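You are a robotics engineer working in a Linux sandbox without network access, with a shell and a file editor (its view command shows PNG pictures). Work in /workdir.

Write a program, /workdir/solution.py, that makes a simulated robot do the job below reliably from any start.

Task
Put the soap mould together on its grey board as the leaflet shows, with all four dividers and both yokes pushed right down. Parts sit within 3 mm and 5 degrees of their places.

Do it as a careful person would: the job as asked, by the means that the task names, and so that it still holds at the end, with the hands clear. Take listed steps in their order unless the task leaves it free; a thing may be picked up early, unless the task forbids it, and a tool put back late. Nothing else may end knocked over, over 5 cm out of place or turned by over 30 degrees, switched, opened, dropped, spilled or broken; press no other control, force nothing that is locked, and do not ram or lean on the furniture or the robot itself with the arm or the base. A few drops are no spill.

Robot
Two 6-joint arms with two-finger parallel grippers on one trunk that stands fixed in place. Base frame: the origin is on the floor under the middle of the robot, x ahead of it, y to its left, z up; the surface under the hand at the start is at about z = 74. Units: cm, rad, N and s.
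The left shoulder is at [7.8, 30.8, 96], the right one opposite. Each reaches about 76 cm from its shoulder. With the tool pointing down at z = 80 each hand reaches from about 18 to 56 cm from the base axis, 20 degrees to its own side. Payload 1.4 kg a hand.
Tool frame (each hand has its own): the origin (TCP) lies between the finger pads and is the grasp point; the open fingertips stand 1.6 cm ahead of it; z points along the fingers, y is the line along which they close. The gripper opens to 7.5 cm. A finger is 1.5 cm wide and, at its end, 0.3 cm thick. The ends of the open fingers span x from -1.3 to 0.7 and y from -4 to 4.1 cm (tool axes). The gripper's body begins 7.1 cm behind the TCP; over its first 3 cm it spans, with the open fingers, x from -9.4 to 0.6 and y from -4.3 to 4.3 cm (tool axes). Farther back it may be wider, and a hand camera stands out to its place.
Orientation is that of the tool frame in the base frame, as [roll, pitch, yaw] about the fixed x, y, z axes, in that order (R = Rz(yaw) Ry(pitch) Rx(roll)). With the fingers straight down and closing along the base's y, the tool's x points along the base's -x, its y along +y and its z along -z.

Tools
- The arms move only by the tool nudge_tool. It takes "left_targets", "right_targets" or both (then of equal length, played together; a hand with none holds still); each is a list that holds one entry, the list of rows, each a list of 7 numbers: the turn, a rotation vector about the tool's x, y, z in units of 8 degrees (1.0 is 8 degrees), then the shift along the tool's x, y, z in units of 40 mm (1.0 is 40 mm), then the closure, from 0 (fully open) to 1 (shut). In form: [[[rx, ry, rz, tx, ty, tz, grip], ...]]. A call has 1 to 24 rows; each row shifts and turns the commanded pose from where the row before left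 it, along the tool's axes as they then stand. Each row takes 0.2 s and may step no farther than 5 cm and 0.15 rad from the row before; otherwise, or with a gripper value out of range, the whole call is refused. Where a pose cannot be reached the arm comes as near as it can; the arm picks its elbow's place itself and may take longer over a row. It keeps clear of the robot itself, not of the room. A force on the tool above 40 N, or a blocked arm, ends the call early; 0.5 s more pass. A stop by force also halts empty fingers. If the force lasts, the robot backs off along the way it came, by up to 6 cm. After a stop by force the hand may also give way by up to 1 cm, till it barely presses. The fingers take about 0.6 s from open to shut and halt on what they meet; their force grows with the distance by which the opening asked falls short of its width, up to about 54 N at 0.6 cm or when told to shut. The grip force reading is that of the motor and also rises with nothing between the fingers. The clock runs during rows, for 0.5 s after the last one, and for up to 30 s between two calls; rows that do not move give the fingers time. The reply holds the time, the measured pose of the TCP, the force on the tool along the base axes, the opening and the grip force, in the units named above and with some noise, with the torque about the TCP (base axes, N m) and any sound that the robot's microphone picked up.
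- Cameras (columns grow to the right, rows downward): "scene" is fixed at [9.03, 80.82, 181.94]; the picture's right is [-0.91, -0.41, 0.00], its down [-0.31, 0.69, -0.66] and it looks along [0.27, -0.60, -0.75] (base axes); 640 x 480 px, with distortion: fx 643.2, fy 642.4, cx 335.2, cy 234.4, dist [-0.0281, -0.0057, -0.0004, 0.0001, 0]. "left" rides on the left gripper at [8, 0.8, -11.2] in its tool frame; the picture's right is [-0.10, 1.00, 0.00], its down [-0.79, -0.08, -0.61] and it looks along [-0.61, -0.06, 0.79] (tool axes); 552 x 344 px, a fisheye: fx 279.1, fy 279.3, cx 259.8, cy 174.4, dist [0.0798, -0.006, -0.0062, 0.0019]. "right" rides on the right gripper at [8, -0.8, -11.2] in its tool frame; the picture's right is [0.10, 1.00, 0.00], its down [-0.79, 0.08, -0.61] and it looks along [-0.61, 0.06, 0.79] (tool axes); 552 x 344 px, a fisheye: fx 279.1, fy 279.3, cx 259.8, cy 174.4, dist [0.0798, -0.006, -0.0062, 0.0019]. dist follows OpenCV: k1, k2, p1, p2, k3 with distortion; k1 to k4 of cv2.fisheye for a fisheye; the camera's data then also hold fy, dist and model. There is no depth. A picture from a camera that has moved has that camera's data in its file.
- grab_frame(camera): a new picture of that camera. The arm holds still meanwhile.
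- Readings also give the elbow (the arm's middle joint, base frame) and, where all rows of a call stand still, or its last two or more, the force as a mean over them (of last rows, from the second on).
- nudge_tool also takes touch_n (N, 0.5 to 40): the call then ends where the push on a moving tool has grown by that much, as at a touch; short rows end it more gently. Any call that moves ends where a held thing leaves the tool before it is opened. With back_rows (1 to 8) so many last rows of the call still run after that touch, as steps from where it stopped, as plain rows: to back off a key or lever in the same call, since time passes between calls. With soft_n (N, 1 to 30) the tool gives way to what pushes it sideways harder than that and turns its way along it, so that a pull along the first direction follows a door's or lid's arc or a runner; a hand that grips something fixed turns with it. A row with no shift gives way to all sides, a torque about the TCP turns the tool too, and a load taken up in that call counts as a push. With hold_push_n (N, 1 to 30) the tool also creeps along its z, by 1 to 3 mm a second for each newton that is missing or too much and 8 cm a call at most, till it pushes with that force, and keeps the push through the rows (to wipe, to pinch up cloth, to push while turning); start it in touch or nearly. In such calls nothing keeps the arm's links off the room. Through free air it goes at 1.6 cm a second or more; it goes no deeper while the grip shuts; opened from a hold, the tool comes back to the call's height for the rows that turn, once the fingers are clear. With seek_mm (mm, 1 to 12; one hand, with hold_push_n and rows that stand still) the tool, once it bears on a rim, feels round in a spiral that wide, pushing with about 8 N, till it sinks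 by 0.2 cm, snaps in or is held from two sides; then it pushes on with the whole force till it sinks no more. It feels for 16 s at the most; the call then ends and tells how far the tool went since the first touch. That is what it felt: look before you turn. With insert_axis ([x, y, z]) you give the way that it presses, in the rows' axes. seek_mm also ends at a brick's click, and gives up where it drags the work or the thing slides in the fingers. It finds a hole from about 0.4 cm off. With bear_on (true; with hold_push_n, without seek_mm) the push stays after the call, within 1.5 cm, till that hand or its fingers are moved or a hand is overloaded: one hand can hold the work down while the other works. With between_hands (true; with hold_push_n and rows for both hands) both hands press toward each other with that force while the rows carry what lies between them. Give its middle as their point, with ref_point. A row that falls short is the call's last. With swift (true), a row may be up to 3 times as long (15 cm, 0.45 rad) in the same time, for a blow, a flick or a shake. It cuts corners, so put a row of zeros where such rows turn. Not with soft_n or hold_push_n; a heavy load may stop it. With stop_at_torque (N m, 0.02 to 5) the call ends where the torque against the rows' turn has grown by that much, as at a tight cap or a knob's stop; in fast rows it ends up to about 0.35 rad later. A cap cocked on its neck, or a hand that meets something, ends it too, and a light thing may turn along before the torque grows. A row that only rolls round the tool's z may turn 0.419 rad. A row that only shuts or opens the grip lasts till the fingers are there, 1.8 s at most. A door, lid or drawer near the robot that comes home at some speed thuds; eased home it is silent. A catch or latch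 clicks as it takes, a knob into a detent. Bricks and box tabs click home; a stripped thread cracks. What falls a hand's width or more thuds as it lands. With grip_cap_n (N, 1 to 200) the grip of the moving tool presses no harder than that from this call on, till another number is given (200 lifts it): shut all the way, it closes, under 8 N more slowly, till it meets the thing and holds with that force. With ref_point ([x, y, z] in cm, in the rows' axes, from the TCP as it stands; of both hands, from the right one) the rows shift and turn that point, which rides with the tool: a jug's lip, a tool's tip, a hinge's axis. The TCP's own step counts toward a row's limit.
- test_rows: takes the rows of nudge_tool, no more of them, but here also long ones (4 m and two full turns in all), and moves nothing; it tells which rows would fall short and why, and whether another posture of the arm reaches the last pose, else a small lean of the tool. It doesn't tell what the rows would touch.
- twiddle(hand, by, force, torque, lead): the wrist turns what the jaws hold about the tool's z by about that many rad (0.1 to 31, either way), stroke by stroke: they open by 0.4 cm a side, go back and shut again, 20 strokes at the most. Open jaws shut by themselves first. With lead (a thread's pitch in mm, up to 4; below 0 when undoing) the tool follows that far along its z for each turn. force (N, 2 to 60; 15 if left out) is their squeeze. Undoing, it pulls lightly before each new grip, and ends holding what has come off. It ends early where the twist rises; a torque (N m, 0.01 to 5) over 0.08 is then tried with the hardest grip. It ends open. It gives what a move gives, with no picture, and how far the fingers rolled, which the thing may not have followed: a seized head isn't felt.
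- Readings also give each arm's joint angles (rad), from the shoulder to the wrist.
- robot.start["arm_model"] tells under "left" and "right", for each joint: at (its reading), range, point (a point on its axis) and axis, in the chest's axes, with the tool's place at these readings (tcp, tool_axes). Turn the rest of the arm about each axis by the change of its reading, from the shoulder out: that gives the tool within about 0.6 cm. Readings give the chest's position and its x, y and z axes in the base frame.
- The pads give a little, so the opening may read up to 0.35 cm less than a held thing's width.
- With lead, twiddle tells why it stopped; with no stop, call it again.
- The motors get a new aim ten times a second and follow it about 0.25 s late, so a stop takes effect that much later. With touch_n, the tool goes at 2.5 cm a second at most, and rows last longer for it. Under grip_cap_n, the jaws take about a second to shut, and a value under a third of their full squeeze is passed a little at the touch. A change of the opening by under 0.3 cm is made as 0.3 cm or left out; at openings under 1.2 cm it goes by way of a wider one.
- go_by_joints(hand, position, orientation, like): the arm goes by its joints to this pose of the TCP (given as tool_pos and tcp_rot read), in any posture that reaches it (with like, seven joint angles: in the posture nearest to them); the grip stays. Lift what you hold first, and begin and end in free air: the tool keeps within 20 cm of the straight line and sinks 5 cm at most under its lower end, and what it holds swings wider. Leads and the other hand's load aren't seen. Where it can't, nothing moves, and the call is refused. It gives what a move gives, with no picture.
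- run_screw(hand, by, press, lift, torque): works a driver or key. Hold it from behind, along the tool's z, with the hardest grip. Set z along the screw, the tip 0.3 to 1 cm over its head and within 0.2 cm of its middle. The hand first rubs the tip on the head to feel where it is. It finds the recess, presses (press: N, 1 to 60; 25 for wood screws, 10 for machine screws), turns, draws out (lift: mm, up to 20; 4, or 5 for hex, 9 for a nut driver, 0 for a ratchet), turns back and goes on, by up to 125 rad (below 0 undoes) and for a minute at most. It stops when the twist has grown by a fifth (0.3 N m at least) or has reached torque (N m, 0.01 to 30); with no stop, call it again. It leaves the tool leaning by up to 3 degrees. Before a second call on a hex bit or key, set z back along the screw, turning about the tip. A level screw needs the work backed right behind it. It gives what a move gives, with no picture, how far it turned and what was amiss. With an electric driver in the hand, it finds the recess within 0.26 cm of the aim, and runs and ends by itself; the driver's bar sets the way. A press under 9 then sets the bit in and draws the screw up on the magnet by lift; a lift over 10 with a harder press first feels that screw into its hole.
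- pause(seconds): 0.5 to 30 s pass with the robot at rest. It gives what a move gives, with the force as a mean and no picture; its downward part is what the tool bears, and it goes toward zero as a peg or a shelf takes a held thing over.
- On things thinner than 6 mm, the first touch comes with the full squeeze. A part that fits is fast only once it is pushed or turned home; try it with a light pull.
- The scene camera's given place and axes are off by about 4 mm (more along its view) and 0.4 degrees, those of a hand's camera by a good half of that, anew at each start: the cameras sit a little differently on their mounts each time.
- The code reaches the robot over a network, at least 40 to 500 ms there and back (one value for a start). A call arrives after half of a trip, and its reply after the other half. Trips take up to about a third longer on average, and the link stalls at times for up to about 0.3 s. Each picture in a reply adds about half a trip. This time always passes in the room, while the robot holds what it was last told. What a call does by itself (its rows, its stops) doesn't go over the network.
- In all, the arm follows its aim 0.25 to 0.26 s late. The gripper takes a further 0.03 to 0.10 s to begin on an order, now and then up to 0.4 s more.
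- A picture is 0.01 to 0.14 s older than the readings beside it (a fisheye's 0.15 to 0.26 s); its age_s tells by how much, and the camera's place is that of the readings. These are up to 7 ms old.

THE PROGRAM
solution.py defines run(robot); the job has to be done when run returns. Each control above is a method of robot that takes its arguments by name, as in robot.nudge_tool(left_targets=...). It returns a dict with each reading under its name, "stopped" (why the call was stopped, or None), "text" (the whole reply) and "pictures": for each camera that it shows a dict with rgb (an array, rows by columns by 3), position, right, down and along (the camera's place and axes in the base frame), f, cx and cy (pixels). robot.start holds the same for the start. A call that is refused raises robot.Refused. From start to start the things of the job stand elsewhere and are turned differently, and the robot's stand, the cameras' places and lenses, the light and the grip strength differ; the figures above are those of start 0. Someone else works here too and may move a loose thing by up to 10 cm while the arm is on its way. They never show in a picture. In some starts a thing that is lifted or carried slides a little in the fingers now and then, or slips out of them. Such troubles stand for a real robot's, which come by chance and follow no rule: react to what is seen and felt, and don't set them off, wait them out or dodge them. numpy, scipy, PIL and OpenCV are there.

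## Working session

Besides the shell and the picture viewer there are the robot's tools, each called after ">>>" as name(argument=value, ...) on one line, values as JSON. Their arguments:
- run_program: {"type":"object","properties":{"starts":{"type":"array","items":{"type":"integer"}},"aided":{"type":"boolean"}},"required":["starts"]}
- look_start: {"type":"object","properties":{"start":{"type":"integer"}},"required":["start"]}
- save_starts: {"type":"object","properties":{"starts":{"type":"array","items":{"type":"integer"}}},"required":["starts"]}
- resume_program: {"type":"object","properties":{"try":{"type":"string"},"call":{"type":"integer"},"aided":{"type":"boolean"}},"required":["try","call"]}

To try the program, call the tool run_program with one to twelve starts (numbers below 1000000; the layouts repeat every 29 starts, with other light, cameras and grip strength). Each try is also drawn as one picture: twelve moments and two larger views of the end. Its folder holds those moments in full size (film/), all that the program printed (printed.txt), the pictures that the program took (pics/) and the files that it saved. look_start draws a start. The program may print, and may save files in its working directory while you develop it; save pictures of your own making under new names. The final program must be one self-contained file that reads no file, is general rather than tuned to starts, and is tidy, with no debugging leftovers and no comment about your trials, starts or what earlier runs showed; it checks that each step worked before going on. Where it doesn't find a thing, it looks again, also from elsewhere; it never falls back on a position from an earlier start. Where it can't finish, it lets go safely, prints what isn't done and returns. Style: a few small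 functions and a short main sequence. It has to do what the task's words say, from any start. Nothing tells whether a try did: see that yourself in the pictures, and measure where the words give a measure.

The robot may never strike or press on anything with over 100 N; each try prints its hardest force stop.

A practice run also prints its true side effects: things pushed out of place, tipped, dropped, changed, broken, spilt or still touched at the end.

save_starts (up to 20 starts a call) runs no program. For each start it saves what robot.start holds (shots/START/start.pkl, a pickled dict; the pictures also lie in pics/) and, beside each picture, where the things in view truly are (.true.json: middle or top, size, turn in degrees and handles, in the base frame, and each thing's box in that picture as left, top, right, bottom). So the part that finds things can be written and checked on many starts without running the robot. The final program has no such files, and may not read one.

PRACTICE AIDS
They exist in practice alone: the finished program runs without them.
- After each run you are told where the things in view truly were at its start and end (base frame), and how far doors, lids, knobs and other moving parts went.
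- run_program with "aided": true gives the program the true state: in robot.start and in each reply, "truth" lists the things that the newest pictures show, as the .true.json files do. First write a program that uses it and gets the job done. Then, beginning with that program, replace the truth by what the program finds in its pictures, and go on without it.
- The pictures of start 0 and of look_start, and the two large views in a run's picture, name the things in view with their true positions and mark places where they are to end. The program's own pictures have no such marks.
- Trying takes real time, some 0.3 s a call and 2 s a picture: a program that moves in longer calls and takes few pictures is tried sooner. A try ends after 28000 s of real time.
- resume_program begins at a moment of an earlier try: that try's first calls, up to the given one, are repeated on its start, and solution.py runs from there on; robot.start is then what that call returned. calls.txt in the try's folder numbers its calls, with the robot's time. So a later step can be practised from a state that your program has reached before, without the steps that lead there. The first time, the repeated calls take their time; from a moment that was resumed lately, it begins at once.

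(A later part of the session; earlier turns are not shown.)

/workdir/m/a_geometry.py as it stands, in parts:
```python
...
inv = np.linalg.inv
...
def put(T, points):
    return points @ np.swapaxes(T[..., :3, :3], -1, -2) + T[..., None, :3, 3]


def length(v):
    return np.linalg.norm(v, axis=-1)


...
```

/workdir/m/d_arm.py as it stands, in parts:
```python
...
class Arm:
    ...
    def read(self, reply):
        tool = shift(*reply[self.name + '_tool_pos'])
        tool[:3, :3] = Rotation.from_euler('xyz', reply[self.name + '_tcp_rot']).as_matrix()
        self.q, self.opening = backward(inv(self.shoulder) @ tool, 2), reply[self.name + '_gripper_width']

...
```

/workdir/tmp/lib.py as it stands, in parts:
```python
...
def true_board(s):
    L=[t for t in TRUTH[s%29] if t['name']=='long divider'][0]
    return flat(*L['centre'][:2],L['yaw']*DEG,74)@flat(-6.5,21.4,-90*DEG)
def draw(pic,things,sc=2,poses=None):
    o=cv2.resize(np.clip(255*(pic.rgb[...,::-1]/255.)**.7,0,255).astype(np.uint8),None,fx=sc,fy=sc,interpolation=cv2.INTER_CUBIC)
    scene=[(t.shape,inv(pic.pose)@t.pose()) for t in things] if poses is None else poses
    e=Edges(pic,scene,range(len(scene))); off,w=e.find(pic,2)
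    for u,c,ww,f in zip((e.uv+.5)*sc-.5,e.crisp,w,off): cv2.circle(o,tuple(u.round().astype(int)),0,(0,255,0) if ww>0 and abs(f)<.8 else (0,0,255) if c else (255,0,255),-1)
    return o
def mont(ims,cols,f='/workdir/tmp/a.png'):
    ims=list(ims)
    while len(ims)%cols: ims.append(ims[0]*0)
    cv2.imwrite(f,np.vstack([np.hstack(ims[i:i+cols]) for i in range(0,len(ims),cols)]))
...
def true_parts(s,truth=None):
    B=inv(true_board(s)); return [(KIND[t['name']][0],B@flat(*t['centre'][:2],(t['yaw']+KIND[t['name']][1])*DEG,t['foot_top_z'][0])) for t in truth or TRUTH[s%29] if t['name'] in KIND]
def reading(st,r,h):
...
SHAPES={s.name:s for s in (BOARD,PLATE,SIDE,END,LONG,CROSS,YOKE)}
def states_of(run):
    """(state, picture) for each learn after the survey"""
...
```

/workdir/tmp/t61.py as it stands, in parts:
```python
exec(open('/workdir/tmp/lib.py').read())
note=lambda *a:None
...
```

>>> run_program(starts=[145,151,156,152,173,160,161,158,170,154,169,147], aided=true)

```text
start 145: the program ran to its end; ended at 892 s after 563 calls; force stops 0; side effects: none; picture: runs/027_start145/film.png
truly, at the start (base frame, cm): mould side middle [46.1, 12.3, 76.8], turned 2.0 degrees; mould end middle [45.9, -23.4, 76.7], turned 84.0 degrees; yoke middle [44.7, 33.8, 75.5], turned -57.0 degrees; mould side middle [63.6, 22.4, 76.8], turned 8.0 degrees; mould end middle [43.5, -34.4, 76.7], turned -176.0 degrees; yoke middle [36.7, -6.4, 75.5], turned 19.0 degrees; long divider middle [57.0, -28.3, 76.9], turned 0.0 degrees; cross divider middle [57.0, -32.1, 76.9], turned -90.0 degrees; cross divider middle [57.0, -35.9, 76.9], turned -90.0 degrees; cross divider middle [57.0, -39.7, 76.9], turned -90.0 degrees; red coupling middle [35.7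, 43.9, 74.9], turned 180.0 degrees; yellow coupling middle [40.7, 43.9, 74.9], turned 180.0 degrees; green coupling middle [45.7, 43.9, 74.9], turned 180.0 degrees; blue coupling middle [50.3, 43.9, 74.9], turned -180.0 degrees; scent can middle [63.7, 38.0, 83.0], turned -90.0 degrees; colour can middle [63.7, 51.0, 83.0], turned -90.0 degrees
truly, at the end (base frame, cm): mould side middle [43.6, -6.9, 78.2], turned 90.0 degrees; mould end middle [50.4, 2.8, 78.1], turned 90.0 degrees; yoke middle [50.5, 5.2, 80.2], turned -90.0 degrees; mould side middle [57.3, -7.0, 78.2], turned -90.0 degrees; mould end middle [50.5, -16.7, 78.1], turned -90.0 degrees; yoke middle [50.5, -19.2, 80.2], turned -90.0 degrees; long divider middle [50.5, -7.0, 78.5], turned 90.0 degrees; cross divider middle [50.5, -11.4, 78.5], turned -90.0 degrees; cross divider middle [50.4, -7.0, 78.5], turned -90.0 degrees; cross divider middle [50.5, -2.5, 78.5], turned -90.0 degrees; red coupling middle [35.7, 43.9, 74.9], turned 180.0 degrees; yellow coupling middle [40.7, 43.9, 74.9], turned 180.0 degrees; green coupling middle [45.7, 43.9, 74.9], turned 180.0 degrees; blue coupling middle [50.3, 43.9, 74.9], turned -180.0 degrees; scent can middle [63.7, 38.0, 83.0], turned -90.0 degrees
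Setback: the end has slid too far in the fingers.
Setback: the yoke is not where it was.
The mould is together.
calls 563 pictures 131 cpu 90 MB 259

start 151: the program ran to its end; ended at 1050 s after 631 calls; force stops 0; side effects: none; picture: runs/027_start151/film.png
truly, at the start (base frame, cm): mould side middle [52.3, -17.3, 76.8], turned -44.0 degrees; mould end middle [11.5, -61.2, 76.7], turned -142.0 degrees; yoke middle [67.2, -11.0, 75.5], turned -36.0 degrees; mould side middle [55.9, -15.6, 76.8], turned 135.0 degrees; mould end middle [9.3, -48.3, 76.7], turned 60.0 degrees; yoke middle [32.9, -15.7, 75.5], turned 148.0 degrees; long divider middle [27.4, -53.2, 76.9], turned -45.0 degrees; cross divider middle [24.7, -55.9, 76.9], turned -135.0 degrees; cross divider middle [22.0, -58.6, 76.9], turned -135.0 degrees; cross divider middle [19.3, -61.3, 76.9], turned -135.0 degrees; leaflet middle [54.9, -48.3, 88.7], turned -136.0 degrees
truly, at the end (base frame, cm): mould side middle [33.0, -28.7, 78.2], turned 45.0 degrees; mould end middle [30.9, -40.5, 78.1], turned -135.0 degrees; yoke middle [46.4, -24.9, 80.2], turned -135.0 degrees; mould side middle [42.6, -38.4, 78.2], turned -135.0 degrees; mould end middle [44.7, -26.6, 78.1], turned 45.0 degrees; yoke middle [29.2, -42.2, 80.2], turned 45.0 degrees; long divider middle [37.8, -33.5, 78.5], turned 45.0 degrees; cross divider middle [34.7, -36.6, 78.5], turned -135.0 degrees; cross divider middle [37.8, -33.5, 78.5], turned -135.0 degrees; cross divider middle [41.1, -30.3, 78.5], turned -135.0 degrees; leaflet middle [54.9, -48.3, 88.7], turned -136.0 degrees
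Setback: the yoke has slid too far in the fingers.
Setback: the yoke has slid too far in the fingers.
Setback: the yoke has slid too far in the fingers.
Setback: the right arm was stopped.
The mould is together.
calls 631 pictures 148 cpu 111 MB 294

start 156: the program ran to its end; ended at 720 s after 446 calls; force stops 0; side effects: none; picture: runs/027_start156/film.png
truly, at the start (base frame, cm): mould side middle [34.4, 16.1, 76.8], turned 169.0 degrees; mould end middle [26.2, -33.8, 76.7], turned -3.0 degrees; yoke middle [31.4, 35.6, 75.5], turned -102.0 degrees; mould side middle [31.0, 25.3, 76.8], turned 179.0 degrees; mould end middle [32.5, -34.5, 76.7], turned -13.0 degrees; yoke middle [21.0, -5.4, 75.5], turned -25.0 degrees; long divider middle [42.0, -23.3, 76.9], turned 0.0 degrees; cross divider middle [42.0, -27.1, 76.9], turned -90.0 degrees; cross divider middle [42.0, -30.9, 76.9], turned -90.0 degrees; cross divider middle [42.0, -34.7, 76.9], turned -90.0 degrees; leaflet middle [57.6, 0.0, 88.7], turned -90.0 degrees
truly, at the end (base frame, cm): mould side middle [42.3, -2.0, 78.2], turned -90.0 degrees; mould end middle [35.5, -11.8, 78.1], turned -90.0 degrees; yoke middle [35.5, 10.2, 80.2], turned -90.0 degrees; mould side middle [28.6, -2.0, 78.2], turned 90.0 degrees; mould end middle [35.6, 7.7, 78.1], turned 90.0 degrees; yoke middle [35.4, -14.3, 80.2], turned 90.0 degrees; long divider middle [35.5, -2.1, 78.5], turned 90.0 degrees; cross divider middle [35.5, -6.5, 78.5], turned -90.0 degrees; cross divider middle [35.6, -2.0, 78.5], turned -90.0 degrees; cross divider middle [35.6, 2.4, 78.5], turned -90.0 degrees; yellow coupling middle [25.7, 48.9, 74.9], turned 180.0 degrees; red coupling middle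 [20.7, 48.9, 74.9], turned 180.0 degrees; green coupling middle [30.7, 48.9, 74.9], turned 180.0 degrees; scent can middle [48.7, 43.0, 83.0], turned -90.0 degrees; blue coupling middle [35.3, 48.9, 74.9], turned -180.0 degrees; colour can middle [48.7, 56.0, 83.0], turned -90.0 degrees
The mould is together.
calls 446 pictures 107 cpu 70 MB 258

start 152: the program ran to its end; ended at 813 s after 470 calls; force stops 0; side effects: none; picture: runs/027_start152/film.png
truly, at the start (base frame, cm): mould side middle [43.5, 16.5, 76.8], turned 10.0 degrees; mould end middle [35.3, -31.9, 76.7], turned -3.0 degrees; yoke middle [41.5, 38.7, 75.5], turned -95.0 degrees; mould side middle [52.5, 29.7, 76.8], turned 8.0 degrees; mould end middle [41.8, -35.0, 76.7], turned 1.0 degrees; yoke middle [30.6, -12.6, 75.5], turned -21.0 degrees; long divider middle [52.0, -23.3, 76.9], turned 0.0 degrees; cross divider middle [52.0, -27.1, 76.9], turned -90.0 degrees; cross divider middle [52.0, -30.9, 76.9], turned -90.0 degrees; cross divider middle [52.0, -34.7, 76.9], turned -90.0 degrees; leaflet middle [67.6, 0.0, 88.7], turned -90.0 degrees; red coupling middle [30.7, 48.9, 74.9], turned 180.0 degrees; yellow coupling middle [35.7, 48.9, 74.9], turned 180.0 degrees; scent can middle [58.7, 43.0, 83.0], turned -90.0 degrees; green coupling middle [40.7, 48.9, 74.9], turned 180.0 degrees
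truly, at the end (base frame, cm): mould side middle [38.6, -1.9, 78.2], turned 90.0 degrees; mould end middle [45.5, -11.8, 78.1], turned -90.0 degrees; yoke middle [45.5, 10.2, 80.2], turned -91.0 degrees; mould side middle [52.3, -2.0, 78.2], turned -90.0 degrees; mould end middle [45.4, 7.8, 78.1], turned 90.0 degrees; yoke middle [45.5, -14.2, 80.2], turned -90.0 degrees; long divider middle [45.4, -1.9, 78.5], turned 90.0 degrees; cross divider middle [45.5, -6.3, 78.5], turned -90.0 degrees; cross divider middle [45.4, -1.9, 78.5], turned -90.0 degrees; cross divider middle [45.5, 2.7, 78.5], turned -90.0 degrees; red coupling middle [30.7, 48.9, 74.9], turned 180.0 degrees; yellow coupling middle [35.7, 48.9, 74.9], turned 180.0 degrees; green coupling middle [40.7, 48.9, 74.9], turned 180.0 degrees; blue coupling middle [45.3, 48.9, 74.9], turned -180.0 degrees; scent can middle [58.7, 43.0, 83.0], turned -90.0 degrees; colour can middle [58.7, 56.0, 83.0], turned -90.0 degrees
The mould is together.
calls 470 pictures 110 cpu 73 MB 285

start 173: the program ran to its end; ended at 939 s after 495 calls; force stops 0; side effects: none; picture: runs/027_start173/film.png
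truly, at the start (base frame, cm): mould side middle [40.7, 22.0, 76.8], turned 158.0 degrees; mould end middle [29.8, -32.5, 76.7], turned 135.0 degrees; yoke middle [39.3, 39.1, 75.5], turned -96.0 degrees; mould side middle [52.6, 30.8, 76.8], turned 0.0 degrees; mould end middle [39.7, -26.1, 76.7], turned 2.0 degrees; yoke middle [30.1, 2.5, 75.5], turned -5.0 degrees; long divider middle [52.0, -23.3, 76.9], turned 0.0 degrees; cross divider middle [52.0, -27.1, 76.9], turned -90.0 degrees; cross divider middle [52.0, -30.9, 76.9], turned -90.0 degrees; cross divider middle [52.0, -34.7, 76.9], turned -90.0 degrees; leaflet middle [64.0, 0.4, 88.7], turned -87.0 degrees; red coupling middle [30.7, 48.9, 74.9], turned 180.0 degrees; yellow coupling middle [35.7, 48.9, 74.9], turned 180.0 degrees; scent can middle [58.7, 43.0, 83.0], turned -90.0 degrees; green coupling middle [40.7, 48.9, 74.9], turned 180.0 degrees
truly, at the end (base frame, cm): mould side middle [38.6, -1.9, 78.2], turned 90.0 degrees; mould end middle [45.5, 7.8, 78.1], turned 90.0 degrees; yoke middle [45.5, 10.2, 80.2], turned -90.0 degrees; mould side middle [52.3, -2.0, 78.2], turned -90.0 degrees; mould end middle [45.6, -11.7, 78.1], turned -90.0 degrees; yoke middle [45.5, -14.2, 80.2], turned -90.0 degrees; long divider middle [45.5, -2.0, 78.5], turned 90.0 degrees; cross divider middle [45.5, -6.4, 78.5], turned -90.0 degrees; cross divider middle [45.5, -1.9, 78.5], turned -90.0 degrees; cross divider middle [45.5, 2.6, 78.5], turned -90.0 degrees; red coupling middle [30.7, 48.9, 74.9], turned 180.0 degrees; yellow coupling middle [35.7, 48.9, 74.9], turned 180.0 degrees; green coupling middle [40.7, 48.9, 74.9], turned 180.0 degrees; blue coupling middle [45.3, 48.9, 74.9], turned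 -180.0 degrees; scent can middle [58.7, 43.0, 83.0], turned -90.0 degrees; colour can middle [58.7, 56.0, 83.0], turned -90.0 degrees
Setback: the yoke is not where it was.
The mould is together.
calls 495 pictures 120 cpu 104 MB 268

start 160: the program ran to its end; ended at 803 s after 490 calls; force stops 0; side effects: none; picture: runs/027_start160/film.png
truly, at the start (base frame, cm): mould side middle [57.2, -9.1, 76.8], turned -96.0 degrees; mould end middle [34.8, -28.8, 76.7], turned 6.0 degrees; yoke middle [34.7, 26.6, 75.5], turned 141.0 degrees; mould side middle [42.7, 15.6, 76.8], turned -176.0 degrees; mould end middle [29.3, -42.4, 76.7], turned 171.0 degrees; yoke middle [29.0, -3.8, 75.5], turned -180.0 degrees; long divider middle [52.0, -33.3, 76.9], turned 0.0 degrees; cross divider middle [52.0, -37.1, 76.9], turned -90.0 degrees; cross divider middle [52.0, -40.9, 76.9], turned -90.0 degrees; cross divider middle [52.0, -44.7, 76.9], turned -90.0 degrees; red coupling middle [30.7, 38.9, 74.9], turned 180.0 degrees; yellow coupling middle [35.7, 38.9, 74.9], turned 180.0 degrees; leaflet middle [67.6, -10.0, 88.7], turned -90.0 degrees; green coupling middle [40.7, 38.9, 74.9], turned 180.0 degrees
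truly, at the end (base frame, cm): mould side middle [52.3, -12.1, 78.2], turned -90.0 degrees; mould end middle [45.4, -2.3, 78.1], turned 90.0 degrees; yoke middle [45.5, 0.1, 80.2], turned 90.0 degrees; mould side middle [38.7, -12.1, 78.2], turned 90.0 degrees; mould end middle [45.5, -21.8, 78.1], turned -90.0 degrees; yoke middle [45.5, -24.2, 80.2], turned 90.0 degrees; long divider middle [45.5, -12.1, 78.5], turned 90.0 degrees; cross divider middle [45.5, -16.5, 78.5], turned -90.0 degrees; cross divider middle [45.5, -12.1, 78.5], turned -90.0 degrees; cross divider middle [45.5, -7.5, 78.5], turned -90.0 degrees; red coupling middle [30.7, 38.9, 74.9], turned 180.0 degrees; yellow coupling middle [35.7, 38.9, 74.9], turned 180.0 degrees; green coupling middle [40.7, 38.9, 74.9], turned 180.0 degrees; blue coupling middle [45.3, 38.9, 74.9], turned -180.0 degrees; scent can middle [58.7, 33.0, 83.0], turned -90.0 degrees; colour can middle [58.7, 46.0, 83.0], turned -90.0 degrees
The mould is together.
calls 490 pictures 113 cpu 72 MB 261

start 161: the program ran to its end; ended at 880 s after 514 calls; force stops 0; side effects: none; picture: runs/027_start161/film.png
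truly, at the start (base frame, cm): mould side middle [48.1, 14.1, 76.8], turned 1.0 degrees; mould end middle [40.9, -34.3, 76.7], turned 163.0 degrees; yoke middle [42.8, 31.8, 75.5], turned -58.0 degrees; mould side middle [56.2, 20.1, 76.8], turned 173.0 degrees; mould end middle [40.9, -44.0, 76.7], turned 98.0 degrees; yoke middle [33.9, -0.8, 75.5], turned -7.0 degrees; long divider middle [57.0, -28.3, 76.9], turned 0.0 degrees; cross divider middle [57.0, -32.1, 76.9], turned -90.0 degrees; cross divider middle [57.0, -35.9, 76.9], turned -90.0 degrees; cross divider middle [57.0, -39.7, 76.9], turned -90.0 degrees; red coupling middle [35.7, 43.9, 74.9], turned 180.0 degrees; yellow coupling middle [40.7, 43.9, 74.9], turned 180.0 degrees; green coupling middle [45.7, 43.9, 74.9], turned 180.0 degrees; blue coupling middle [50.3, 43.9, 74.9], turned -180.0 degrees; scent can middle [63.7, 38.0, 83.0], turned -90.0 degrees; colour can middle [63.7, 51.0, 83.0], turned -90.0 degrees
truly, at the end (base frame, cm): mould side middle [57.3, -6.9, 78.2], turned -90.0 degrees; mould end middle [50.5, -16.8, 78.1], turned -90.0 degrees; yoke middle [50.6, 5.2, 80.2], turned -90.0 degrees; mould side middle [43.6, -7.0, 78.2], turned 90.0 degrees; mould end middle [50.5, 2.8, 78.1], turned 90.0 degrees; yoke middle [50.5, -19.2, 80.2], turned -90.0 degrees; long divider middle [50.4, -7.0, 78.5], turned 90.0 degrees; cross divider middle [50.4, -11.4, 78.5], turned -90.0 degrees; cross divider middle [50.5, -7.0, 78.5], turned -89.0 degrees; cross divider middle [50.5, -2.4, 78.5], turned -90.0 degrees; red coupling middle [35.7, 43.9, 74.9], turned 180.0 degrees; yellow coupling middle [40.7, 43.9, 74.9], turned 180.0 degrees; green coupling middle [45.7, 43.9,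 74.9], turned 180.0 degrees; blue coupling middle [50.3, 43.9, 74.9], turned -180.0 degrees; scent can middle [63.7, 38.0, 83.0], turned -90.0 degrees
The mould is together.
calls 514 pictures 121 cpu 78 MB 283

start 158: the program ran to its end; ended at 911 s after 501 calls; force stops 0; side effects: none; picture: runs/027_start158/film.png
truly, at the start (base frame, cm): mould side middle [50.3, 14.7, 76.8], turned -1.0 degrees; mould end middle [34.7, -27.9, 76.7], turned 160.0 degrees; yoke middle [41.5, 30.9, 75.5], turned -127.0 degrees; mould side middle [50.5, 18.5, 76.8], turned 180.0 degrees; mould end middle [45.8, -39.1, 76.7], turned 4.0 degrees; yoke middle [34.6, -8.2, 75.5], turned -158.0 degrees; long divider middle [57.0, -28.3, 76.9], turned 0.0 degrees; cross divider middle [57.0, -32.1, 76.9], turned -90.0 degrees; cross divider middle [57.0, -35.9, 76.9], turned -90.0 degrees; cross divider middle [57.0, -39.7, 76.9], turned -90.0 degrees; red coupling middle [35.7, 43.9, 74.9], turned 180.0 degrees; yellow coupling middle [40.7, 43.9, 74.9], turned 180.0 degrees; green coupling middle [45.7, 43.9, 74.9], turned 180.0 degrees; blue coupling middle [50.3, 43.9, 74.9], turned -180.0 degrees; scent can middle [63.7, 38.0, 83.0], turned -90.0 degrees; colour can middle [63.7, 51.0, 83.0], turned -90.0 degrees
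truly, at the end (base frame, cm): mould side middle [57.3, -7.0, 78.2], turned -90.0 degrees; mould end middle [50.5, -16.8, 78.1], turned -90.0 degrees; yoke middle [50.6, 5.2, 80.2], turned -90.0 degrees; mould side middle [43.6, -7.0, 78.2], turned 90.0 degrees; mould end middle [50.5, 2.8, 78.1], turned 90.0 degrees; yoke middle [50.5, -19.2, 80.2], turned 90.0 degrees; long divider middle [50.5, -6.9, 78.5], turned 90.0 degrees; cross divider middle [50.5, -11.4, 78.5], turned -90.0 degrees; cross divider middle [50.5, -6.9, 78.5], turned -90.0 degrees; cross divider middle [50.5, -2.4, 78.5], turned -90.0 degrees; red coupling middle [35.7, 43.9, 74.9], turned 180.0 degrees; yellow coupling middle [40.7, 43.9, 74.9], turned 180.0 degrees; green coupling middle [45.7, 43.9, 74.9], turned 180.0 degrees; blue coupling middle [50.3, 43.9, 74.9], turned -180.0 degrees; scent can middle [63.7, 38.0, 83.0], turned -90.0 degrees
The mould is together.
calls 501 pictures 115 cpu 76 MB 294

start 170: the program ran to its end; ended at 736 s after 476 calls; force stops 0; side effects: none; picture: runs/027_start170/film.png
truly, at the start (base frame, cm): mould side middle [45.1, 12.2, 76.8], turned -3.0 degrees; mould end middle [35.8, -36.9, 76.7], turned -144.0 degrees; yoke middle [37.1, 31.6, 75.5], turned 61.0 degrees; mould side middle [41.7, 16.4, 76.8], turned 179.0 degrees; mould end middle [56.6, -7.6, 76.7], turned 9.0 degrees; yoke middle [33.8, -19.4, 75.5], turned 9.0 degrees; long divider middle [52.0, -28.3, 76.9], turned 0.0 degrees; cross divider middle [52.0, -32.1, 76.9], turned -90.0 degrees; cross divider middle [52.0, -35.9, 76.9], turned -90.0 degrees; cross divider middle [52.0, -39.7, 76.9], turned -90.0 degrees; leaflet middle [67.6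, -5.0, 88.7], turned -90.0 degrees; red coupling middle [30.7, 43.9, 74.9], turned 180.0 degrees; yellow coupling middle [35.7, 43.9, 74.9], turned 180.0 degrees; scent can middle [58.7, 38.0, 83.0], turned -90.0 degrees; green coupling middle [40.7, 43.9, 74.9], turned 180.0 degrees; blue coupling middle [45.3, 43.9, 74.9], turned -180.0 degrees
truly, at the end (base frame, cm): mould side middle [52.3, -7.1, 78.2], turned -90.0 degrees; mould end middle [45.5, -16.9, 78.1], turned -90.0 degrees; yoke middle [45.5, 5.1, 80.2], turned 90.0 degrees; mould side middle [38.6, -7.0, 78.2], turned 90.0 degrees; mould end middle [45.5, 2.7, 78.1], turned 90.0 degrees; yoke middle [45.5, -19.2, 80.2], turned 90.0 degrees; long divider middle [45.5, -7.0, 78.5], turned 90.0 degrees; cross divider middle [45.5, -11.6, 78.5], turned -90.0 degrees; cross divider middle [45.5, -2.6, 78.5], turned -90.0 degrees; cross divider middle [45.5, -7.1, 78.5], turned -90.0 degrees; red coupling middle [30.7, 43.9, 74.9], turned 180.0 degrees; yellow coupling middle [35.7, 43.9, 74.9], turned 180.0 degrees; green coupling middle [40.7, 43.9, 74.9], turned 180.0 degrees; blue coupling middle [45.3, 43.9, 74.9], turned -180.0 degrees; scent can middle [58.7, 38.0, 83.0], turned -90.0 degrees; colour can middle [58.7, 51.0, 83.0], turned -90.0 degrees
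Setback: the left arm was stopped.
The mould is together.
calls 476 pictures 112 cpu 80 MB 318

start 154: the program ran to its end; ended at 888 s after 538 calls; force stops 0; side effects: none; picture: runs/027_start154/film.png
truly, at the start (base frame, cm): mould side middle [43.6, 18.1, 76.8], turned -4.0 degrees; mould end middle [34.1, -27.5, 76.7], turned 151.0 degrees; yoke middle [37.9, 32.5, 75.5], turned 89.0 degrees; mould side middle [44.4, 22.6, 76.8], turned 180.0 degrees; mould end middle [56.2, -40.5, 76.7], turned 87.0 degrees; yoke middle [30.7, -1.1, 75.5], turned 14.0 degrees; long divider middle [52.0, -23.3, 76.9], turned 0.0 degrees; cross divider middle [52.0, -27.1, 76.9], turned -90.0 degrees; cross divider middle [52.0, -30.9, 76.9], turned -90.0 degrees; cross divider middle [52.0, -34.7, 76.9], turned -90.0 degrees; leaflet middle [67.7, 0.4, 88.7], turned -89.0 degrees
truly, at the end (base frame, cm): mould side middle [52.4, -2.0, 78.2], turned -90.0 degrees; mould end middle [45.5, -11.8, 78.1], turned -89.0 degrees; yoke middle [45.5, 10.2, 80.2], turned 90.0 degrees; mould side middle [38.6, -2.1, 78.2], turned 90.0 degrees; mould end middle [45.4, 7.7, 78.1], turned 90.0 degrees; yoke middle [45.5, -14.2, 80.2], turned -90.0 degrees; long divider middle [45.4, -2.0, 78.5], turned 90.0 degrees; cross divider middle [45.4, -6.6, 78.5], turned -90.0 degrees; cross divider middle [45.5, -2.1, 78.5], turned -89.0 degrees; cross divider middle [45.4, 2.5, 78.5], turned -90.0 degrees; red coupling middle [30.7, 48.9, 74.9], turned 180.0 degrees; yellow coupling middle [35.7, 48.9, 74.9], turned 180.0 degrees; green coupling middle [40.7, 48.9, 74.9], turned 180.0 degrees; blue coupling middle [45.3, 48.9, 74.9], turned -180.0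 degrees; scent can middle [58.7, 43.0, 83.0], turned -90.0 degrees; colour can middle [58.7, 56.0, 83.0], turned -90.0 degrees
Setback: the left arm was stopped.
Setback: the yoke is not where it was.
The mould is together.
calls 538 pictures 127 cpu 88 MB 293

start 169: the program ran to its end; ended at 919 s after 569 calls; force stops 0; side effects: none; picture: runs/027_start169/film.png
truly, at the start (base frame, cm): mould side middle [53.9, 22.9, 76.8], turned -1.0 degrees; mould end middle [42.9, -39.1, 76.7], turned -36.0 degrees; yoke middle [63.0, 27.5, 75.5], turned -97.0 degrees; mould side middle [47.8, 14.5, 76.8], turned -180.0 degrees; mould end middle [32.2, -25.4, 76.7], turned -177.0 degrees; yoke middle [34.6, -1.4, 75.5], turned -158.0 degrees; long divider middle [57.0, -28.3, 76.9], turned 0.0 degrees; cross divider middle [57.0, -32.1, 76.9], turned -90.0 degrees; cross divider middle [57.0, -35.9, 76.9], turned -90.0 degrees; cross divider middle [57.0, -39.7, 76.9], turned -90.0 degrees; red coupling middle [35.7, 43.9, 74.9], turned 180.0 degrees; yellow coupling middle [40.7, 43.9, 74.9], turned 180.0 degrees; green coupling middle [45.7, 43.9, 74.9], turned 180.0 degrees; blue coupling middle [50.3, 43.9, 74.9], turned -180.0 degrees; scent can middle [63.7, 38.0, 83.0], turned -90.0 degrees; colour can middle [63.7, 51.0, 83.0], turned -90.0 degrees
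truly, at the end (base frame, cm): mould side middle [57.3, -7.0, 78.2], turned -90.0 degrees; mould end middle [50.5, -16.8, 78.1], turned -90.0 degrees; yoke middle [50.5, 5.2, 80.2], turned -90.0 degrees; mould side middle [43.7, -7.0, 78.2], turned 90.0 degrees; mould end middle [50.5, 2.8, 78.1], turned 90.0 degrees; yoke middle [50.6, -19.1, 80.2], turned 90.0 degrees; long divider middle [50.5, -7.0, 78.5], turned 90.0 degrees; cross divider middle [50.5, -11.4, 78.5], turned -90.0 degrees; cross divider middle [50.5, -7.0, 78.5], turned -90.0 degrees; cross divider middle [50.5, -2.4, 78.5], turned -90.0 degrees; red coupling middle [35.7, 43.9, 74.9], turned 180.0 degrees; yellow coupling middle [40.7, 43.9, 74.9], turned 180.0 degrees; green coupling middle [45.7, 43.9, 74.9], turned 180.0 degrees; blue coupling middle [50.3, 43.9, 74.9], turned -180.0 degrees; scent can middle [63.7, 38.0, 83.0], turned -90.0 degrees
Setback: the yoke is not where it was.
Setback: the cross divider is not where it was.
Setback: the end has slid too far in the fingers.
The mould is together.
calls 569 pictures 135 cpu 111 MB 267

start 147: the program ran to its end; ended at 756 s after 482 calls; force stops 0; side effects: none; picture: runs/027_start147/film.png
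truly, at the start (base frame, cm): mould side middle [46.6, 33.4, 76.8], turned -7.0 degrees; mould end middle [31.0, -30.7, 76.7], turned -164.0 degrees; yoke middle [44.5, 28.5, 75.5], turned -90.0 degrees; mould side middle [42.2, 19.6, 76.8], turned -160.0 degrees; mould end middle [38.2, -34.5, 76.7], turned 13.0 degrees; yoke middle [32.8, -1.7, 75.5], turned 0.0 degrees; long divider middle [52.0, -23.3, 76.9], turned 0.0 degrees; cross divider middle [52.0, -27.1, 76.9], turned -90.0 degrees; cross divider middle [52.0, -30.9, 76.9], turned -90.0 degrees; cross divider middle [52.0, -34.7, 76.9], turned -90.0 degrees; leaflet middle [67.6, 0.0, 88.7], turned -90.0 degrees
truly, at the end (base frame, cm): mould side middle [52.4, -1.9, 78.2], turned -90.0 degrees; mould end middle [45.5, -11.8, 78.1], turned -90.0 degrees; yoke middle [45.6, 10.3, 80.2], turned -90.0 degrees; mould side middle [38.6, -2.0, 78.2], turned 90.0 degrees; mould end middle [45.4, 7.8, 78.1], turned 90.0 degrees; yoke middle [45.5, -14.1, 80.2], turned -90.0 degrees; long divider middle [45.5, -1.8, 78.5], turned 90.0 degrees; cross divider middle [45.6, -6.3, 78.5], turned -90.0 degrees; cross divider middle [45.5, -1.9, 78.5], turned -90.0 degrees; cross divider middle [45.4, 2.6, 78.5], turned -90.0 degrees; red coupling middle [30.7, 48.9, 74.9], turned -180.0 degrees; yellow coupling middle [35.7, 48.9, 74.9], turned -180.0 degrees; green coupling middle [40.7, 48.9, 74.9], turned -180.0 degrees; blue coupling middle [45.3, 48.9, 74.9], turned -180.0 degrees; scent can middle [58.7, 43.0, 83.0], turned -90.0 degrees; colour can middle [58.7, 56.0, 83.0], turned -90.0 degrees
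Setback: the yoke is not where it was.
The mould is together.
calls 482 pictures 112 cpu 84 MB 263
```

```bash
cd /workdir; for s in 145 151 169 170 154; do echo == $s; grep -B1 -A0 "SLID\|STOPPED\|TROUBLE\|BACK\|DROPPED" runs/027_start$s/notes.txt | grep -v "^--\|LEFT\|CONFIRM\|sink" | cut -c1-220; done; grep MOVE runs/027_start151/notes.txt | tail -7
```

```text
== 145
[171]   load 58.0 0.29 open 1.33 [-0.08  0.01  0.01  0.11  0.35 -0.14] 0.25
[171]   SLID [ 0.04 -0.   -0.06 -0.06  6.5   0.02] 6 58.0 0.5
[180]   load 45.0 0.36 open 1.33 [-0.04  0.   -0.05  0.05  6.91 -0.11] 0.14
[180]   SLID [ 0.04  0.   -0.15  0.01  0.88  0.01] 6 46.0 0.43
[181] BACK [-9.93  0.62  5.26] 1.33
[202] TROUBLE the end has slid too far in the fingers
[213]   load 49.0 0.57 open 1.33 [ 0.23 -0.    0.07 -0.12  0.    0.03] 0.22
[213]   SLID [ 0.    0.01  0.23  0.16  3.98 -0.09] 1 59.0 0.92
[253]   load 70.0 0.89 open 0.3 [-0.06  0.01  0.04  0.19 -0.2  -0.06] 0.38
[253]   SLID [-0.02  0.    0.15 -0.03  3.11 -0.02] 1 70.0 0.93
[451]   GONE yoke 168.0 0.0
[451] TROUBLE the yoke is not where it was
== 151
[95]   load 63.0 0.49 open 1.56 [-0.05  0.01 -0.01  0.2   0.23  0.19] 0.48
[95]   SLID [ 0.02 -0.    0.19  0.    4.15  0.08] 6 62.0 0.87
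[354]   load 90.0 0.28 open 1.49 [-0.04  0.01 -0.08 -0.12  0.29  0.19] 0.59
[354]   SLID [ 0.03  0.    0.27 -0.02  6.43  0.02] 6 83.0 0.83
[400]   load 79.0 0.35 open 1.54 [ 0.12 -0.01 -0.01  0.07  0.28 -0.39] 0.01
[400]   SLID [ 0.08  0.01 -0.02  0.11  1.26 -0.04] 6 71.0 0.45
[409]   load 68.0 0.38 open 1.54 [ 0.22  0.01 -0.07  0.21  1.2  -0.45] 0.01
[409]   SLID [ 0.14  0.   -0.05  0.1   0.53 -0.05] 6 70.0 0.43
[410] BACK [12.21  0.7   5.17] 1.54
[436] TROUBLE the yoke has slid too far in the fingers
[447]   load 66.0 0.45 open 1.54 [ 0.06 -0.01 -0.01  0.01  0.07 -0.19] 0.0
[447]   SLID [ 0.17  0.   -0.02  0.06  0.45 -0.05] 6 68.0 0.47
[454]   load 68.0 0.41 open 1.54 [ 0.26 -0.01 -0.04  0.17  1.34 -0.27] 0.01
[454]   SLID [ 0.18  0.   -0.03  0.11  1.2  -0.03] 6 71.0 0.44
[455] BACK [12.52  0.26  6.29] 1.54
[481] TROUBLE the yoke has slid too far in the fingers
[508]   load 46.0 0.24 open 1.54 [ 0.08  0.   -0.07  0.08  0.85 -0.27] 0.03
[508]   SLID [ 0.29  0.   -0.15  0.03 -0.52 -0.01] 6 49.0 0.37
[509] BACK [12.11  0.65  5.34] 1.54
[536] TROUBLE the yoke has slid too far in the fingers
[547]   load 58.0 0.47 open 1.54 [ 0.07 -0.01 -0.05  0.03  0.48 -0.18] 0.0
[547]   SLID [ 0.24 -0.    0.    0.06  0.54 -0.03] 6 58.0 0.47
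[548] STOPPED stopped in row 7 (right hand): the held thing left the tool; the commanded pose is now the measured one t: 912.0 left_tool_pos: [24.59, 35.23, 100.86] left_tcp_rot: [3.133, -0.005, -2.887] left_ft_force: [-
[550] DROPPED [ -4.21 -12.39  10.64] 0.0
[563] TROUBLE the right arm was stopped
[587]   load 68.0 0.53 open 1.51 [0.09 0.   0.03 0.04 0.86 0.01] 0.46
[587]   SLID [-0.06  0.    0.28  0.07  3.98  0.02] 1 70.0 0.86
== 169
[58]   load 66.0 0.24 open 1.54 [-0.03 -0.01 -0.01  0.4   0.38  0.11] 0.63
[58]   SLID [-0.   -0.   -0.01 -0.02  2.95 -0.02] 6 57.0 0.89
[90]   GONE yoke 148.0 0.06756756756756757
[90] TROUBLE the yoke is not where it was
[132]   GONE cross divider 177.0 0.022598870056497175
[132] TROUBLE the cross divider is not where it was
[155]   load 72.0 0.12 open 1.31 [-0.22  0.    0.   -0.04 -0.95  0.03] 0.11
[155]   SLID [ 0.37 -0.    0.49 -0.02  2.18  0.01] 6 80.0 0.21
[156] BACK [10.43  0.28  7.02] 1.31
[172] TROUBLE the end has slid too far in the fingers
[192]   load 91.0 0.73 open 1.31 [ 0.06  0.    0.1  -0.18 -0.46  0.02] 0.27
[192]   SLID [-0.11  0.    0.3   0.03  2.86 -0.  ] 1 86.0 1.0
[417]   load 29.0 0.9 open 0.32 [-0.08  0.   -0.01  0.12  0.04  0.27] 0.31
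[417]   SLID [-0.02 -0.    0.17 -0.08  2.2   0.03] 1 30.0 0.93
[463]   load 44.0 0.86 open 1.54 [ 0.  0.  0.  0. -0.  0.] 0.82
[463]   SLID [-0.28  0.    0.1   0.    2.1   0.  ] 1 49.0 0.78
== 170
[74]   load 63.0 0.63 open 1.55 [-0.07  0.    0.04  0.33  0.63 -0.1 ] 0.62
[74]   SLID [-0.01  0.   -0.07 -0.02  2.08  0.09] 1 61.0 0.82
[83]   down [-0.11 -0.23 -0.09  0.47 -0.3   0.01]
[85] STOPPED stopped in row 11 (left hand): the held thing left the tool; the commanded pose is now the measured one t: 148.1 left_tool_pos: [37.29, 15.53, 82.96] left_tcp_rot: [-3.126, 0.156, 3.093] left_ft_force: [0.2,
[87] DROPPED [-22.95  -3.43   5.14] 0.0
[101] TROUBLE the left arm was stopped
[113]   load 97.0 0.28 open 1.55 [ 0.19  0.01 -0.04 -0.03 -0.01  0.13] 0.32
[113]   SLID [ 0.54  0.   -0.1   0.2  -1.04 -0.05] 6 108.0 0.88
[233]   load 79.0 0.57 open 0.32 [0.05 0.01 0.01 0.41 0.19 0.13] 0.47
[233]   SLID [-0.1   0.    0.36 -0.11  4.18 -0.04] 1 79.0 0.82
== 154
[83]   down [-0.06 -0.24  0.01  0.62 -0.5   0.03]
[85] STOPPED stopped in row 11 (left hand): the held thing left the tool; the commanded pose is now the measured one t: 158.0 left_tool_pos: [39.76, 22.06, 82.97] left_tcp_rot: [-3.056, 0.11, -3.082] left_ft_force: [-0.9
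[87] DROPPED [-24.16  -0.63   5.83] 0.0
[102] TROUBLE the left arm was stopped
[113]   load 75.0 0.24 open 1.55 [ 0.08 -0.02 -0.01 -0.04 -0.1   0.19] 0.3
[113]   SLID [ 0.72  0.01 -0.07  0.07 -0.99 -0.17] 6 88.0 0.85
[197]   load 30.0 0.5 open 1.31 [-0.11  0.01 -0.05 -0.09  0.33 -0.06] 0.35
[197]   SLID [ 0.03 -0.01  0.02  0.01  4.05  0.07] 1 38.0 0.95
[206]   load 38.0 0.55 open 1.31 [-0.07  0.   -0.05 -0.12  4.47  0.04] 0.19
[206]   SLID [-0.01 -0.    0.07  0.04  2.28  0.05] 1 39.0 0.95
[244]   load 82.0 0.66 open 0.32 [-0.01  0.01  0.02  0.38 -0.09  0.06] 0.55
[244]   SLID [-0.09  0.    0.4  -0.07  3.63 -0.05] 1 80.0 0.81
[475]   GONE yoke 181.0 0.0
[475] TROUBLE the yoke is not where it was
[302] MOVE cross divider R2.4/10 c1
[339] MOVE yoke R6.0/40 t10 shallow c12
[379] MOVE yoke R6.0/5 shallow c4
[436] MOVE yoke R5.0/5 shallow c7
[481] MOVE yoke R6.0/0 c8
[536] MOVE yoke R5.0/0 c11
[572] MOVE yoke R6.0/5 shallow c4
```

```bash
cd /workdir; cat > tmp/t67.py <<'E'
exec(open('/workdir/tmp/lib.py').read())
out=[]
for a in sys.argv[1:]:
    run,c=a.split(':'); c=int(c)
    s,pic=[(s,p) for s,p in states_of(run) if s['call']==c][-1]
    t=[t for t in s['things'] if t[4]][0]; sh=SHAPES[t[0]]; B=inv(true_board(int(run.split('start')[1])))
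    mid=put(t[1],np.array([[0,0,sh.height/2]]))[0]; z=put(t[1],np.array(list(product(*sh.bounds))))[:,2]
    u=min([u for u in s['truth'] if t[0] in u['name']],key=lambda u:length(put(B,np.array([u['centre']]))[0]-mid))
    print(a,t[0],int(t[2]),round(t[3],2),'true-est',put(B,np.array([u['centre']]))[0]-mid,'span',np.diff(u['foot_top_z']),np.ptp(z).round(2))
    o=draw(pic(),None,3,s['scene'])[:800,560:1060].copy(); cv2.putText(o,a,(5,25),0,.8,(255,255,255),2); out.append(o)
mont(out,3)
E
python3 tmp/t67.py 027_start151:409 027_start151:508 027_start151:587 027_start145:171 027_start145:180 027_start169:155
```

```text
027_start151:409 yoke 70 0.43 true-est [-0.07 -7.98 -0.32] span [3.7] 3.16
027_start151:508 yoke 49 0.37 true-est [ 0.03 -7.41 -0.21] span [3.4] 3.53
027_start151:587 yoke 70 0.86 true-est [ 0.05 -0.11  0.17] span [4.4] 4.41
027_start145:171 end 58 0.5 true-est [ 0.06  0.03 -0.28] span [7.4] 7.1
027_start145:180 end 46 0.43 true-est [ 0.12  0.11 -0.61] span [6.9] 5.67
027_start169:155 end 80 0.21 true-est [ 0.19 -1.79 -3.67] span [13.9] 5.74
```

View /workdir/tmp/a.png

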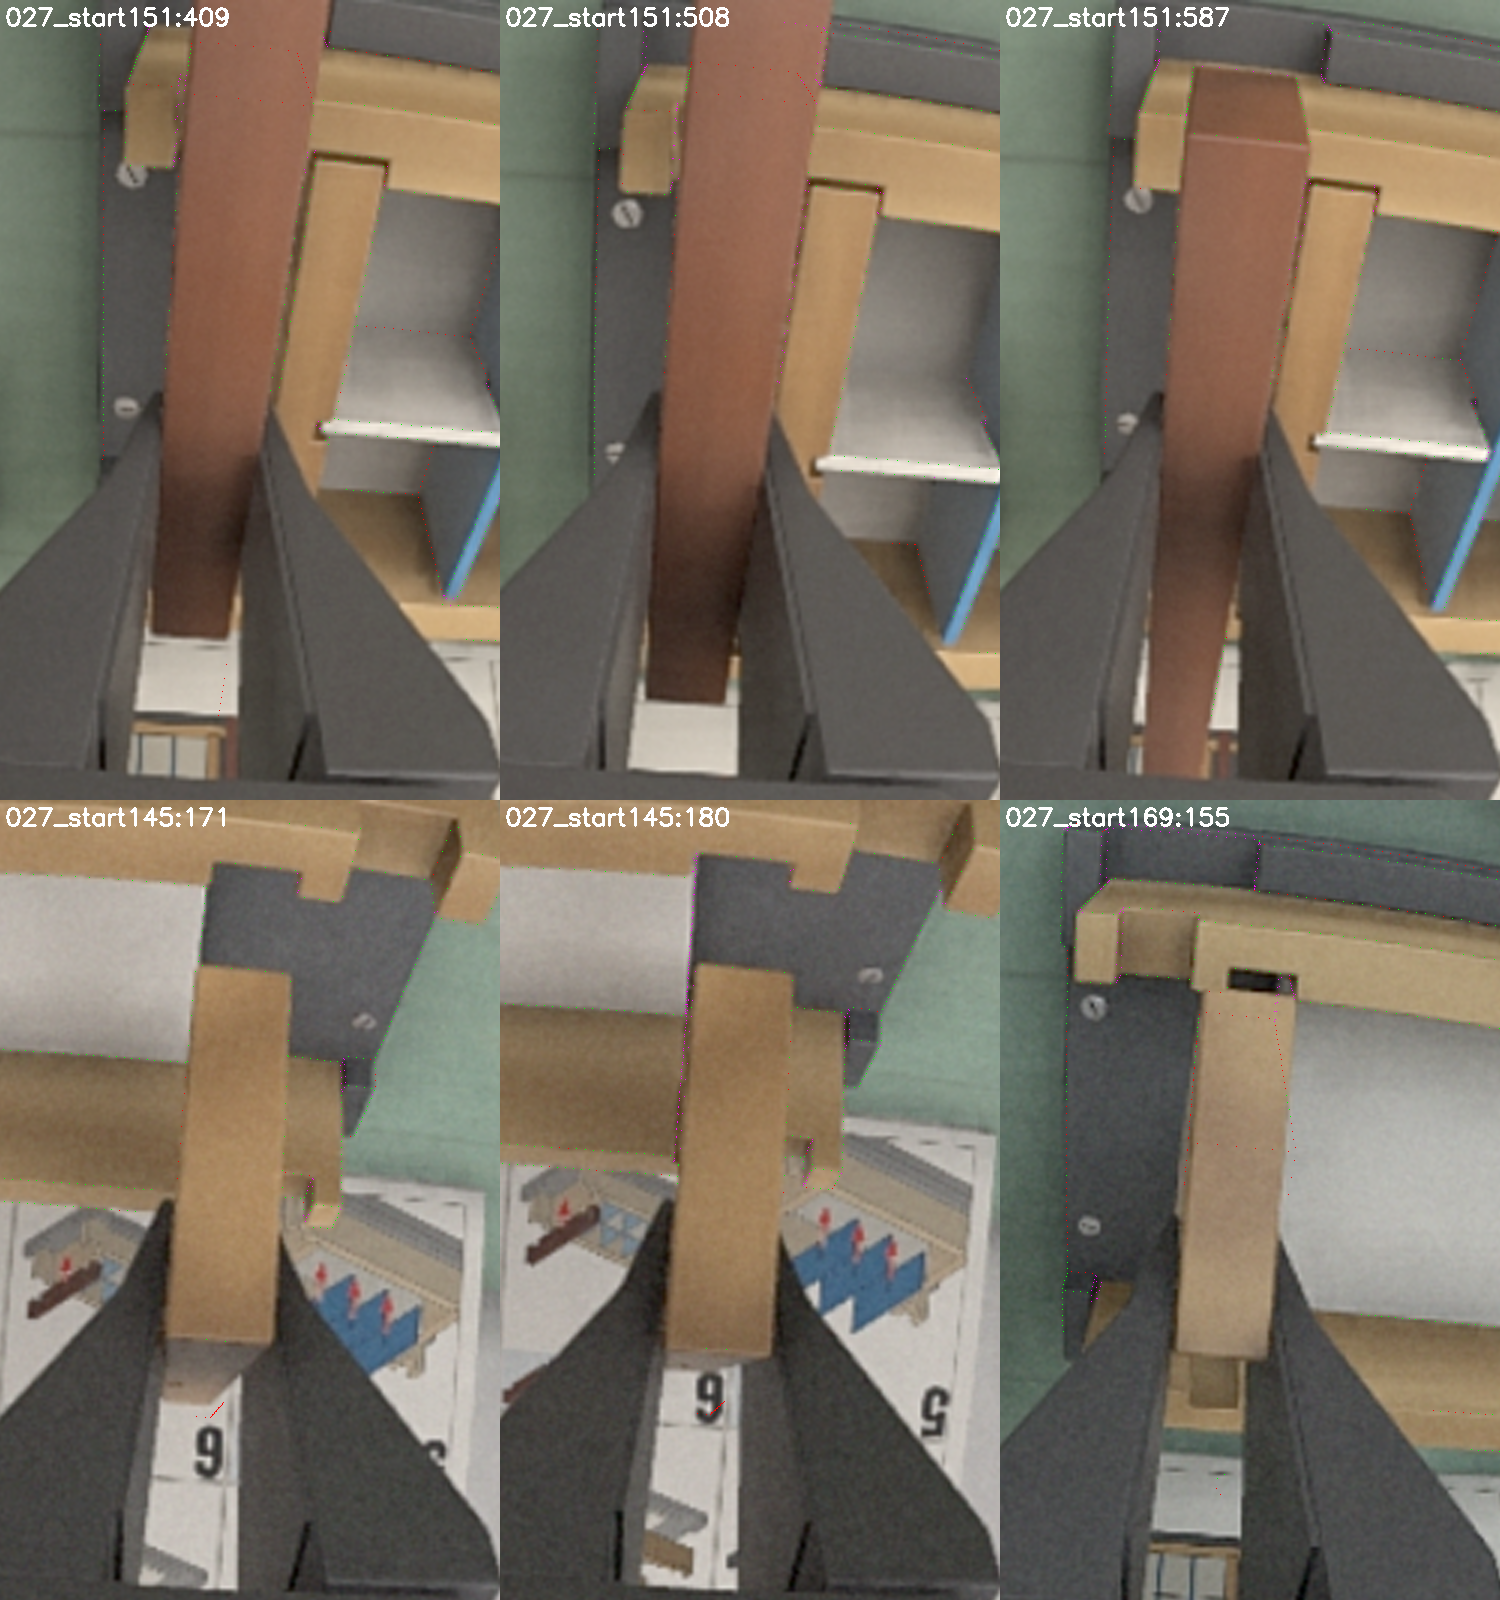

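```bash
cd /workdir; sed -n '/^\[379\]/,$p' runs/027_start151/notes.txt | grep "seen\|MOVE\|GONE\|guess\|load" | cut -c1-120 | head -40; python3 - <<'E'
exec(open('/workdir/tmp/lib.py').read())
B=inv(true_board(151)); last=None
for s,p in states_of('027_start151'):
    if s['call']>600: break
    t=[t for t in s['things'] if t[0]=='yoke' and t[1][1,3]<-8 and not t[4]]; u=[put(B,np.array([u['centre']]))[0] for u in s['truth'] if u['name']=='yoke']; u=[v for v in u if v[1]<-8]
    if t and u and t[0][2]>0 and s['call']!=last and (s['call']>300): print(s['call'],t[0][1][:2,3],u[0][:2],int(t[0][2]),round(t[0][3],2)); last=s['call']
E
```

```text
[379] MOVE yoke R6.0/5 shallow c4
[382]   seen 164.0 0.5 [ 0.04 -0.42 -0.    0.01  0.    0.16]
[385]   seen 164.0 0.48 [ 0.09 -0.04 -0.01  0.03 -0.    0.28]
[390]   load 79.0 0.48 open 1.54 [ 0.03 -0.01  0.   -0.01  0.   -0.33] 0.0
[393]   load 78.0 0.5 open 1.54 [ 0.08 -0.01  0.    0.02  0.1  -0.38] 0.01
[397]   load 77.0 0.34 open 1.54 [ 0.1  -0.01 -0.01  0.03  0.18 -0.39] 0.01
[400]   load 79.0 0.35 open 1.54 [ 0.12 -0.01 -0.01  0.07  0.28 -0.39] 0.01
[406]   load 77.0 0.39 open 1.54 [ 0.21  0.   -0.05  0.17  1.22 -0.43] 0.0
[409]   load 68.0 0.38 open 1.54 [ 0.22  0.01 -0.07  0.21  1.2  -0.45] 0.01
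[436] MOVE yoke R5.0/5 shallow c7
[439]   seen 189.0 0.47 [ 0.12 -0.02  0.01  0.22 -0.1  -0.04]
[444]   load 65.0 0.45 open 1.54 [-0. -0. -0. -0.  0. -0.] 0.02
[447]   load 66.0 0.45 open 1.54 [ 0.06 -0.01 -0.01  0.01  0.07 -0.19] 0.0
[451]   load 68.0 0.43 open 1.54 [ 0.25 -0.01 -0.04  0.11  0.95 -0.26] 0.02
[454]   load 68.0 0.41 open 1.54 [ 0.26 -0.01 -0.04  0.17  1.34 -0.27] 0.01
[481] MOVE yoke R6.0/0 c8
[484]   seen 172.0 0.51 [ 0.06 -0.02  0.01  0.05 -0.08 -0.09]
[487]   seen 175.0 0.53 [ 0.03 -0.05  0.01  0.07 -0.06  0.22]
[492]   load 66.0 0.53 open 1.54 [ 0.05 -0.01 -0.05  0.01  0.61 -0.18] 0.01
[496]   load 64.0 0.52 open 1.54 [ 0.07 -0.   -0.07  0.05  0.72 -0.24] 0.01
[502]   load 64.0 0.55 open 1.54 [ 0.07  0.   -0.07  0.05  0.79 -0.26] 0.04
[505]   load 64.0 0.45 open 1.54 [ 0.07  0.   -0.08  0.06  0.81 -0.27] 0.01
[508]   load 46.0 0.24 open 1.54 [ 0.08  0.   -0.07  0.08  0.85 -0.27] 0.03
[536] MOVE yoke R5.0/0 c11
[539]   seen 169.0 0.54 [ 0.08 -0.03  0.02  0.07 -0.07  0.04]
[544]   load 58.0 0.45 open 1.54 [ 0.06 -0.01 -0.04  0.    0.39 -0.15] 0.01
[547]   load 58.0 0.47 open 1.54 [ 0.07 -0.01 -0.05  0.03  0.48 -0.18] 0.0
[554]   GONE yoke 186.0 0.005376344086021506
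[572]   guess 12 yoke 0.09 [12.23  0.    4.83]
[572]   guess 6 yoke 0.11 [12.21  0.    4.84]
[572]   guess 3 yoke 0.12 [12.2   0.    4.83]
[572]   guess 12 yoke 0.95 [ -1.31 -14.23  -0.  ]
[572]   guess 6 yoke 0.95 [ -1.31 -14.21  -0.  ]
[572]   guess 3 yoke 0.94 [ -1.29 -14.2   -0.01]
[572] MOVE yoke R6.0/5 shallow c4
[575]   seen 173.0 0.99 [-0.03 -0.    0.01  0.01  0.   -0.04]
[580]   load 78.0 0.97 open 1.54 [ 0.09  0.    0.03  0.03  0.77 -0.  ] 0.0
[584]   load 77.0 0.44 open 1.51 [0.09 0.   0.03 0.06 0.81 0.  ] 0.46
[587]   load 68.0 0.53 open 1.51 [0.09 0.   0.03 0.04 0.86 0.01] 0.46
[593]   load 76.0 0.88 open 1.51 [0.03 0.01 0.29 0.15 4.86 0.05] 0.0
382 [ -9.38 -15.83] [ -1.16 -13.94] 164 0.5
385 [ -9.3  -15.75] [ -1.16 -13.94] 164 0.48
427 [ -8.87 -16.35] [ -0.87 -14.5 ] 167 0.49
430 [ -8.87 -16.35] [ -0.87 -14.5 ] 87 0.46
433 [ -8.85 -16.34] [ -0.87 -14.5 ] 259 0.44
436 [ -8.85 -16.34] [ -0.87 -14.5 ] 87 0.46
439 [ -8.72 -16.28] [ -0.87 -14.5 ] 189 0.47
472 [ -7.81 -16.87] [ -0.17 -15.07] 189 0.51
475 [ -7.81 -16.87] [ -0.17 -15.07] 91 0.47
478 [ -7.79 -16.87] [ -0.17 -15.07] 260 0.43
481 [ -7.79 -16.87] [ -0.17 -15.07] 91 0.47
484 [ -7.69 -16.83] [ -0.17 -15.07] 172 0.51
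487 [ -7.68 -16.76] [ -0.17 -15.07] 175 0.53
527 [ -7.39 -17.18] [  0.26 -15.49] 170 0.54
530 [ -7.39 -17.19] [  0.26 -15.49] 172 0.38
533 [ -7.39 -17.18] [  0.26 -15.49] 262 0.45
536 [ -7.39 -17.19] [  0.26 -15.49] 173 0.38
539 [ -7.33 -17.13] [  0.26 -15.49] 169 0.54
554 [ -4.19 -12.39] [ -1.23 -14.15] 186 0.01
572 [ -1.24 -14.22] [ -1.23 -14.15] 149 0.96
575 [ -1.32 -14.2 ] [ -1.23 -14.15] 173 0.99
```

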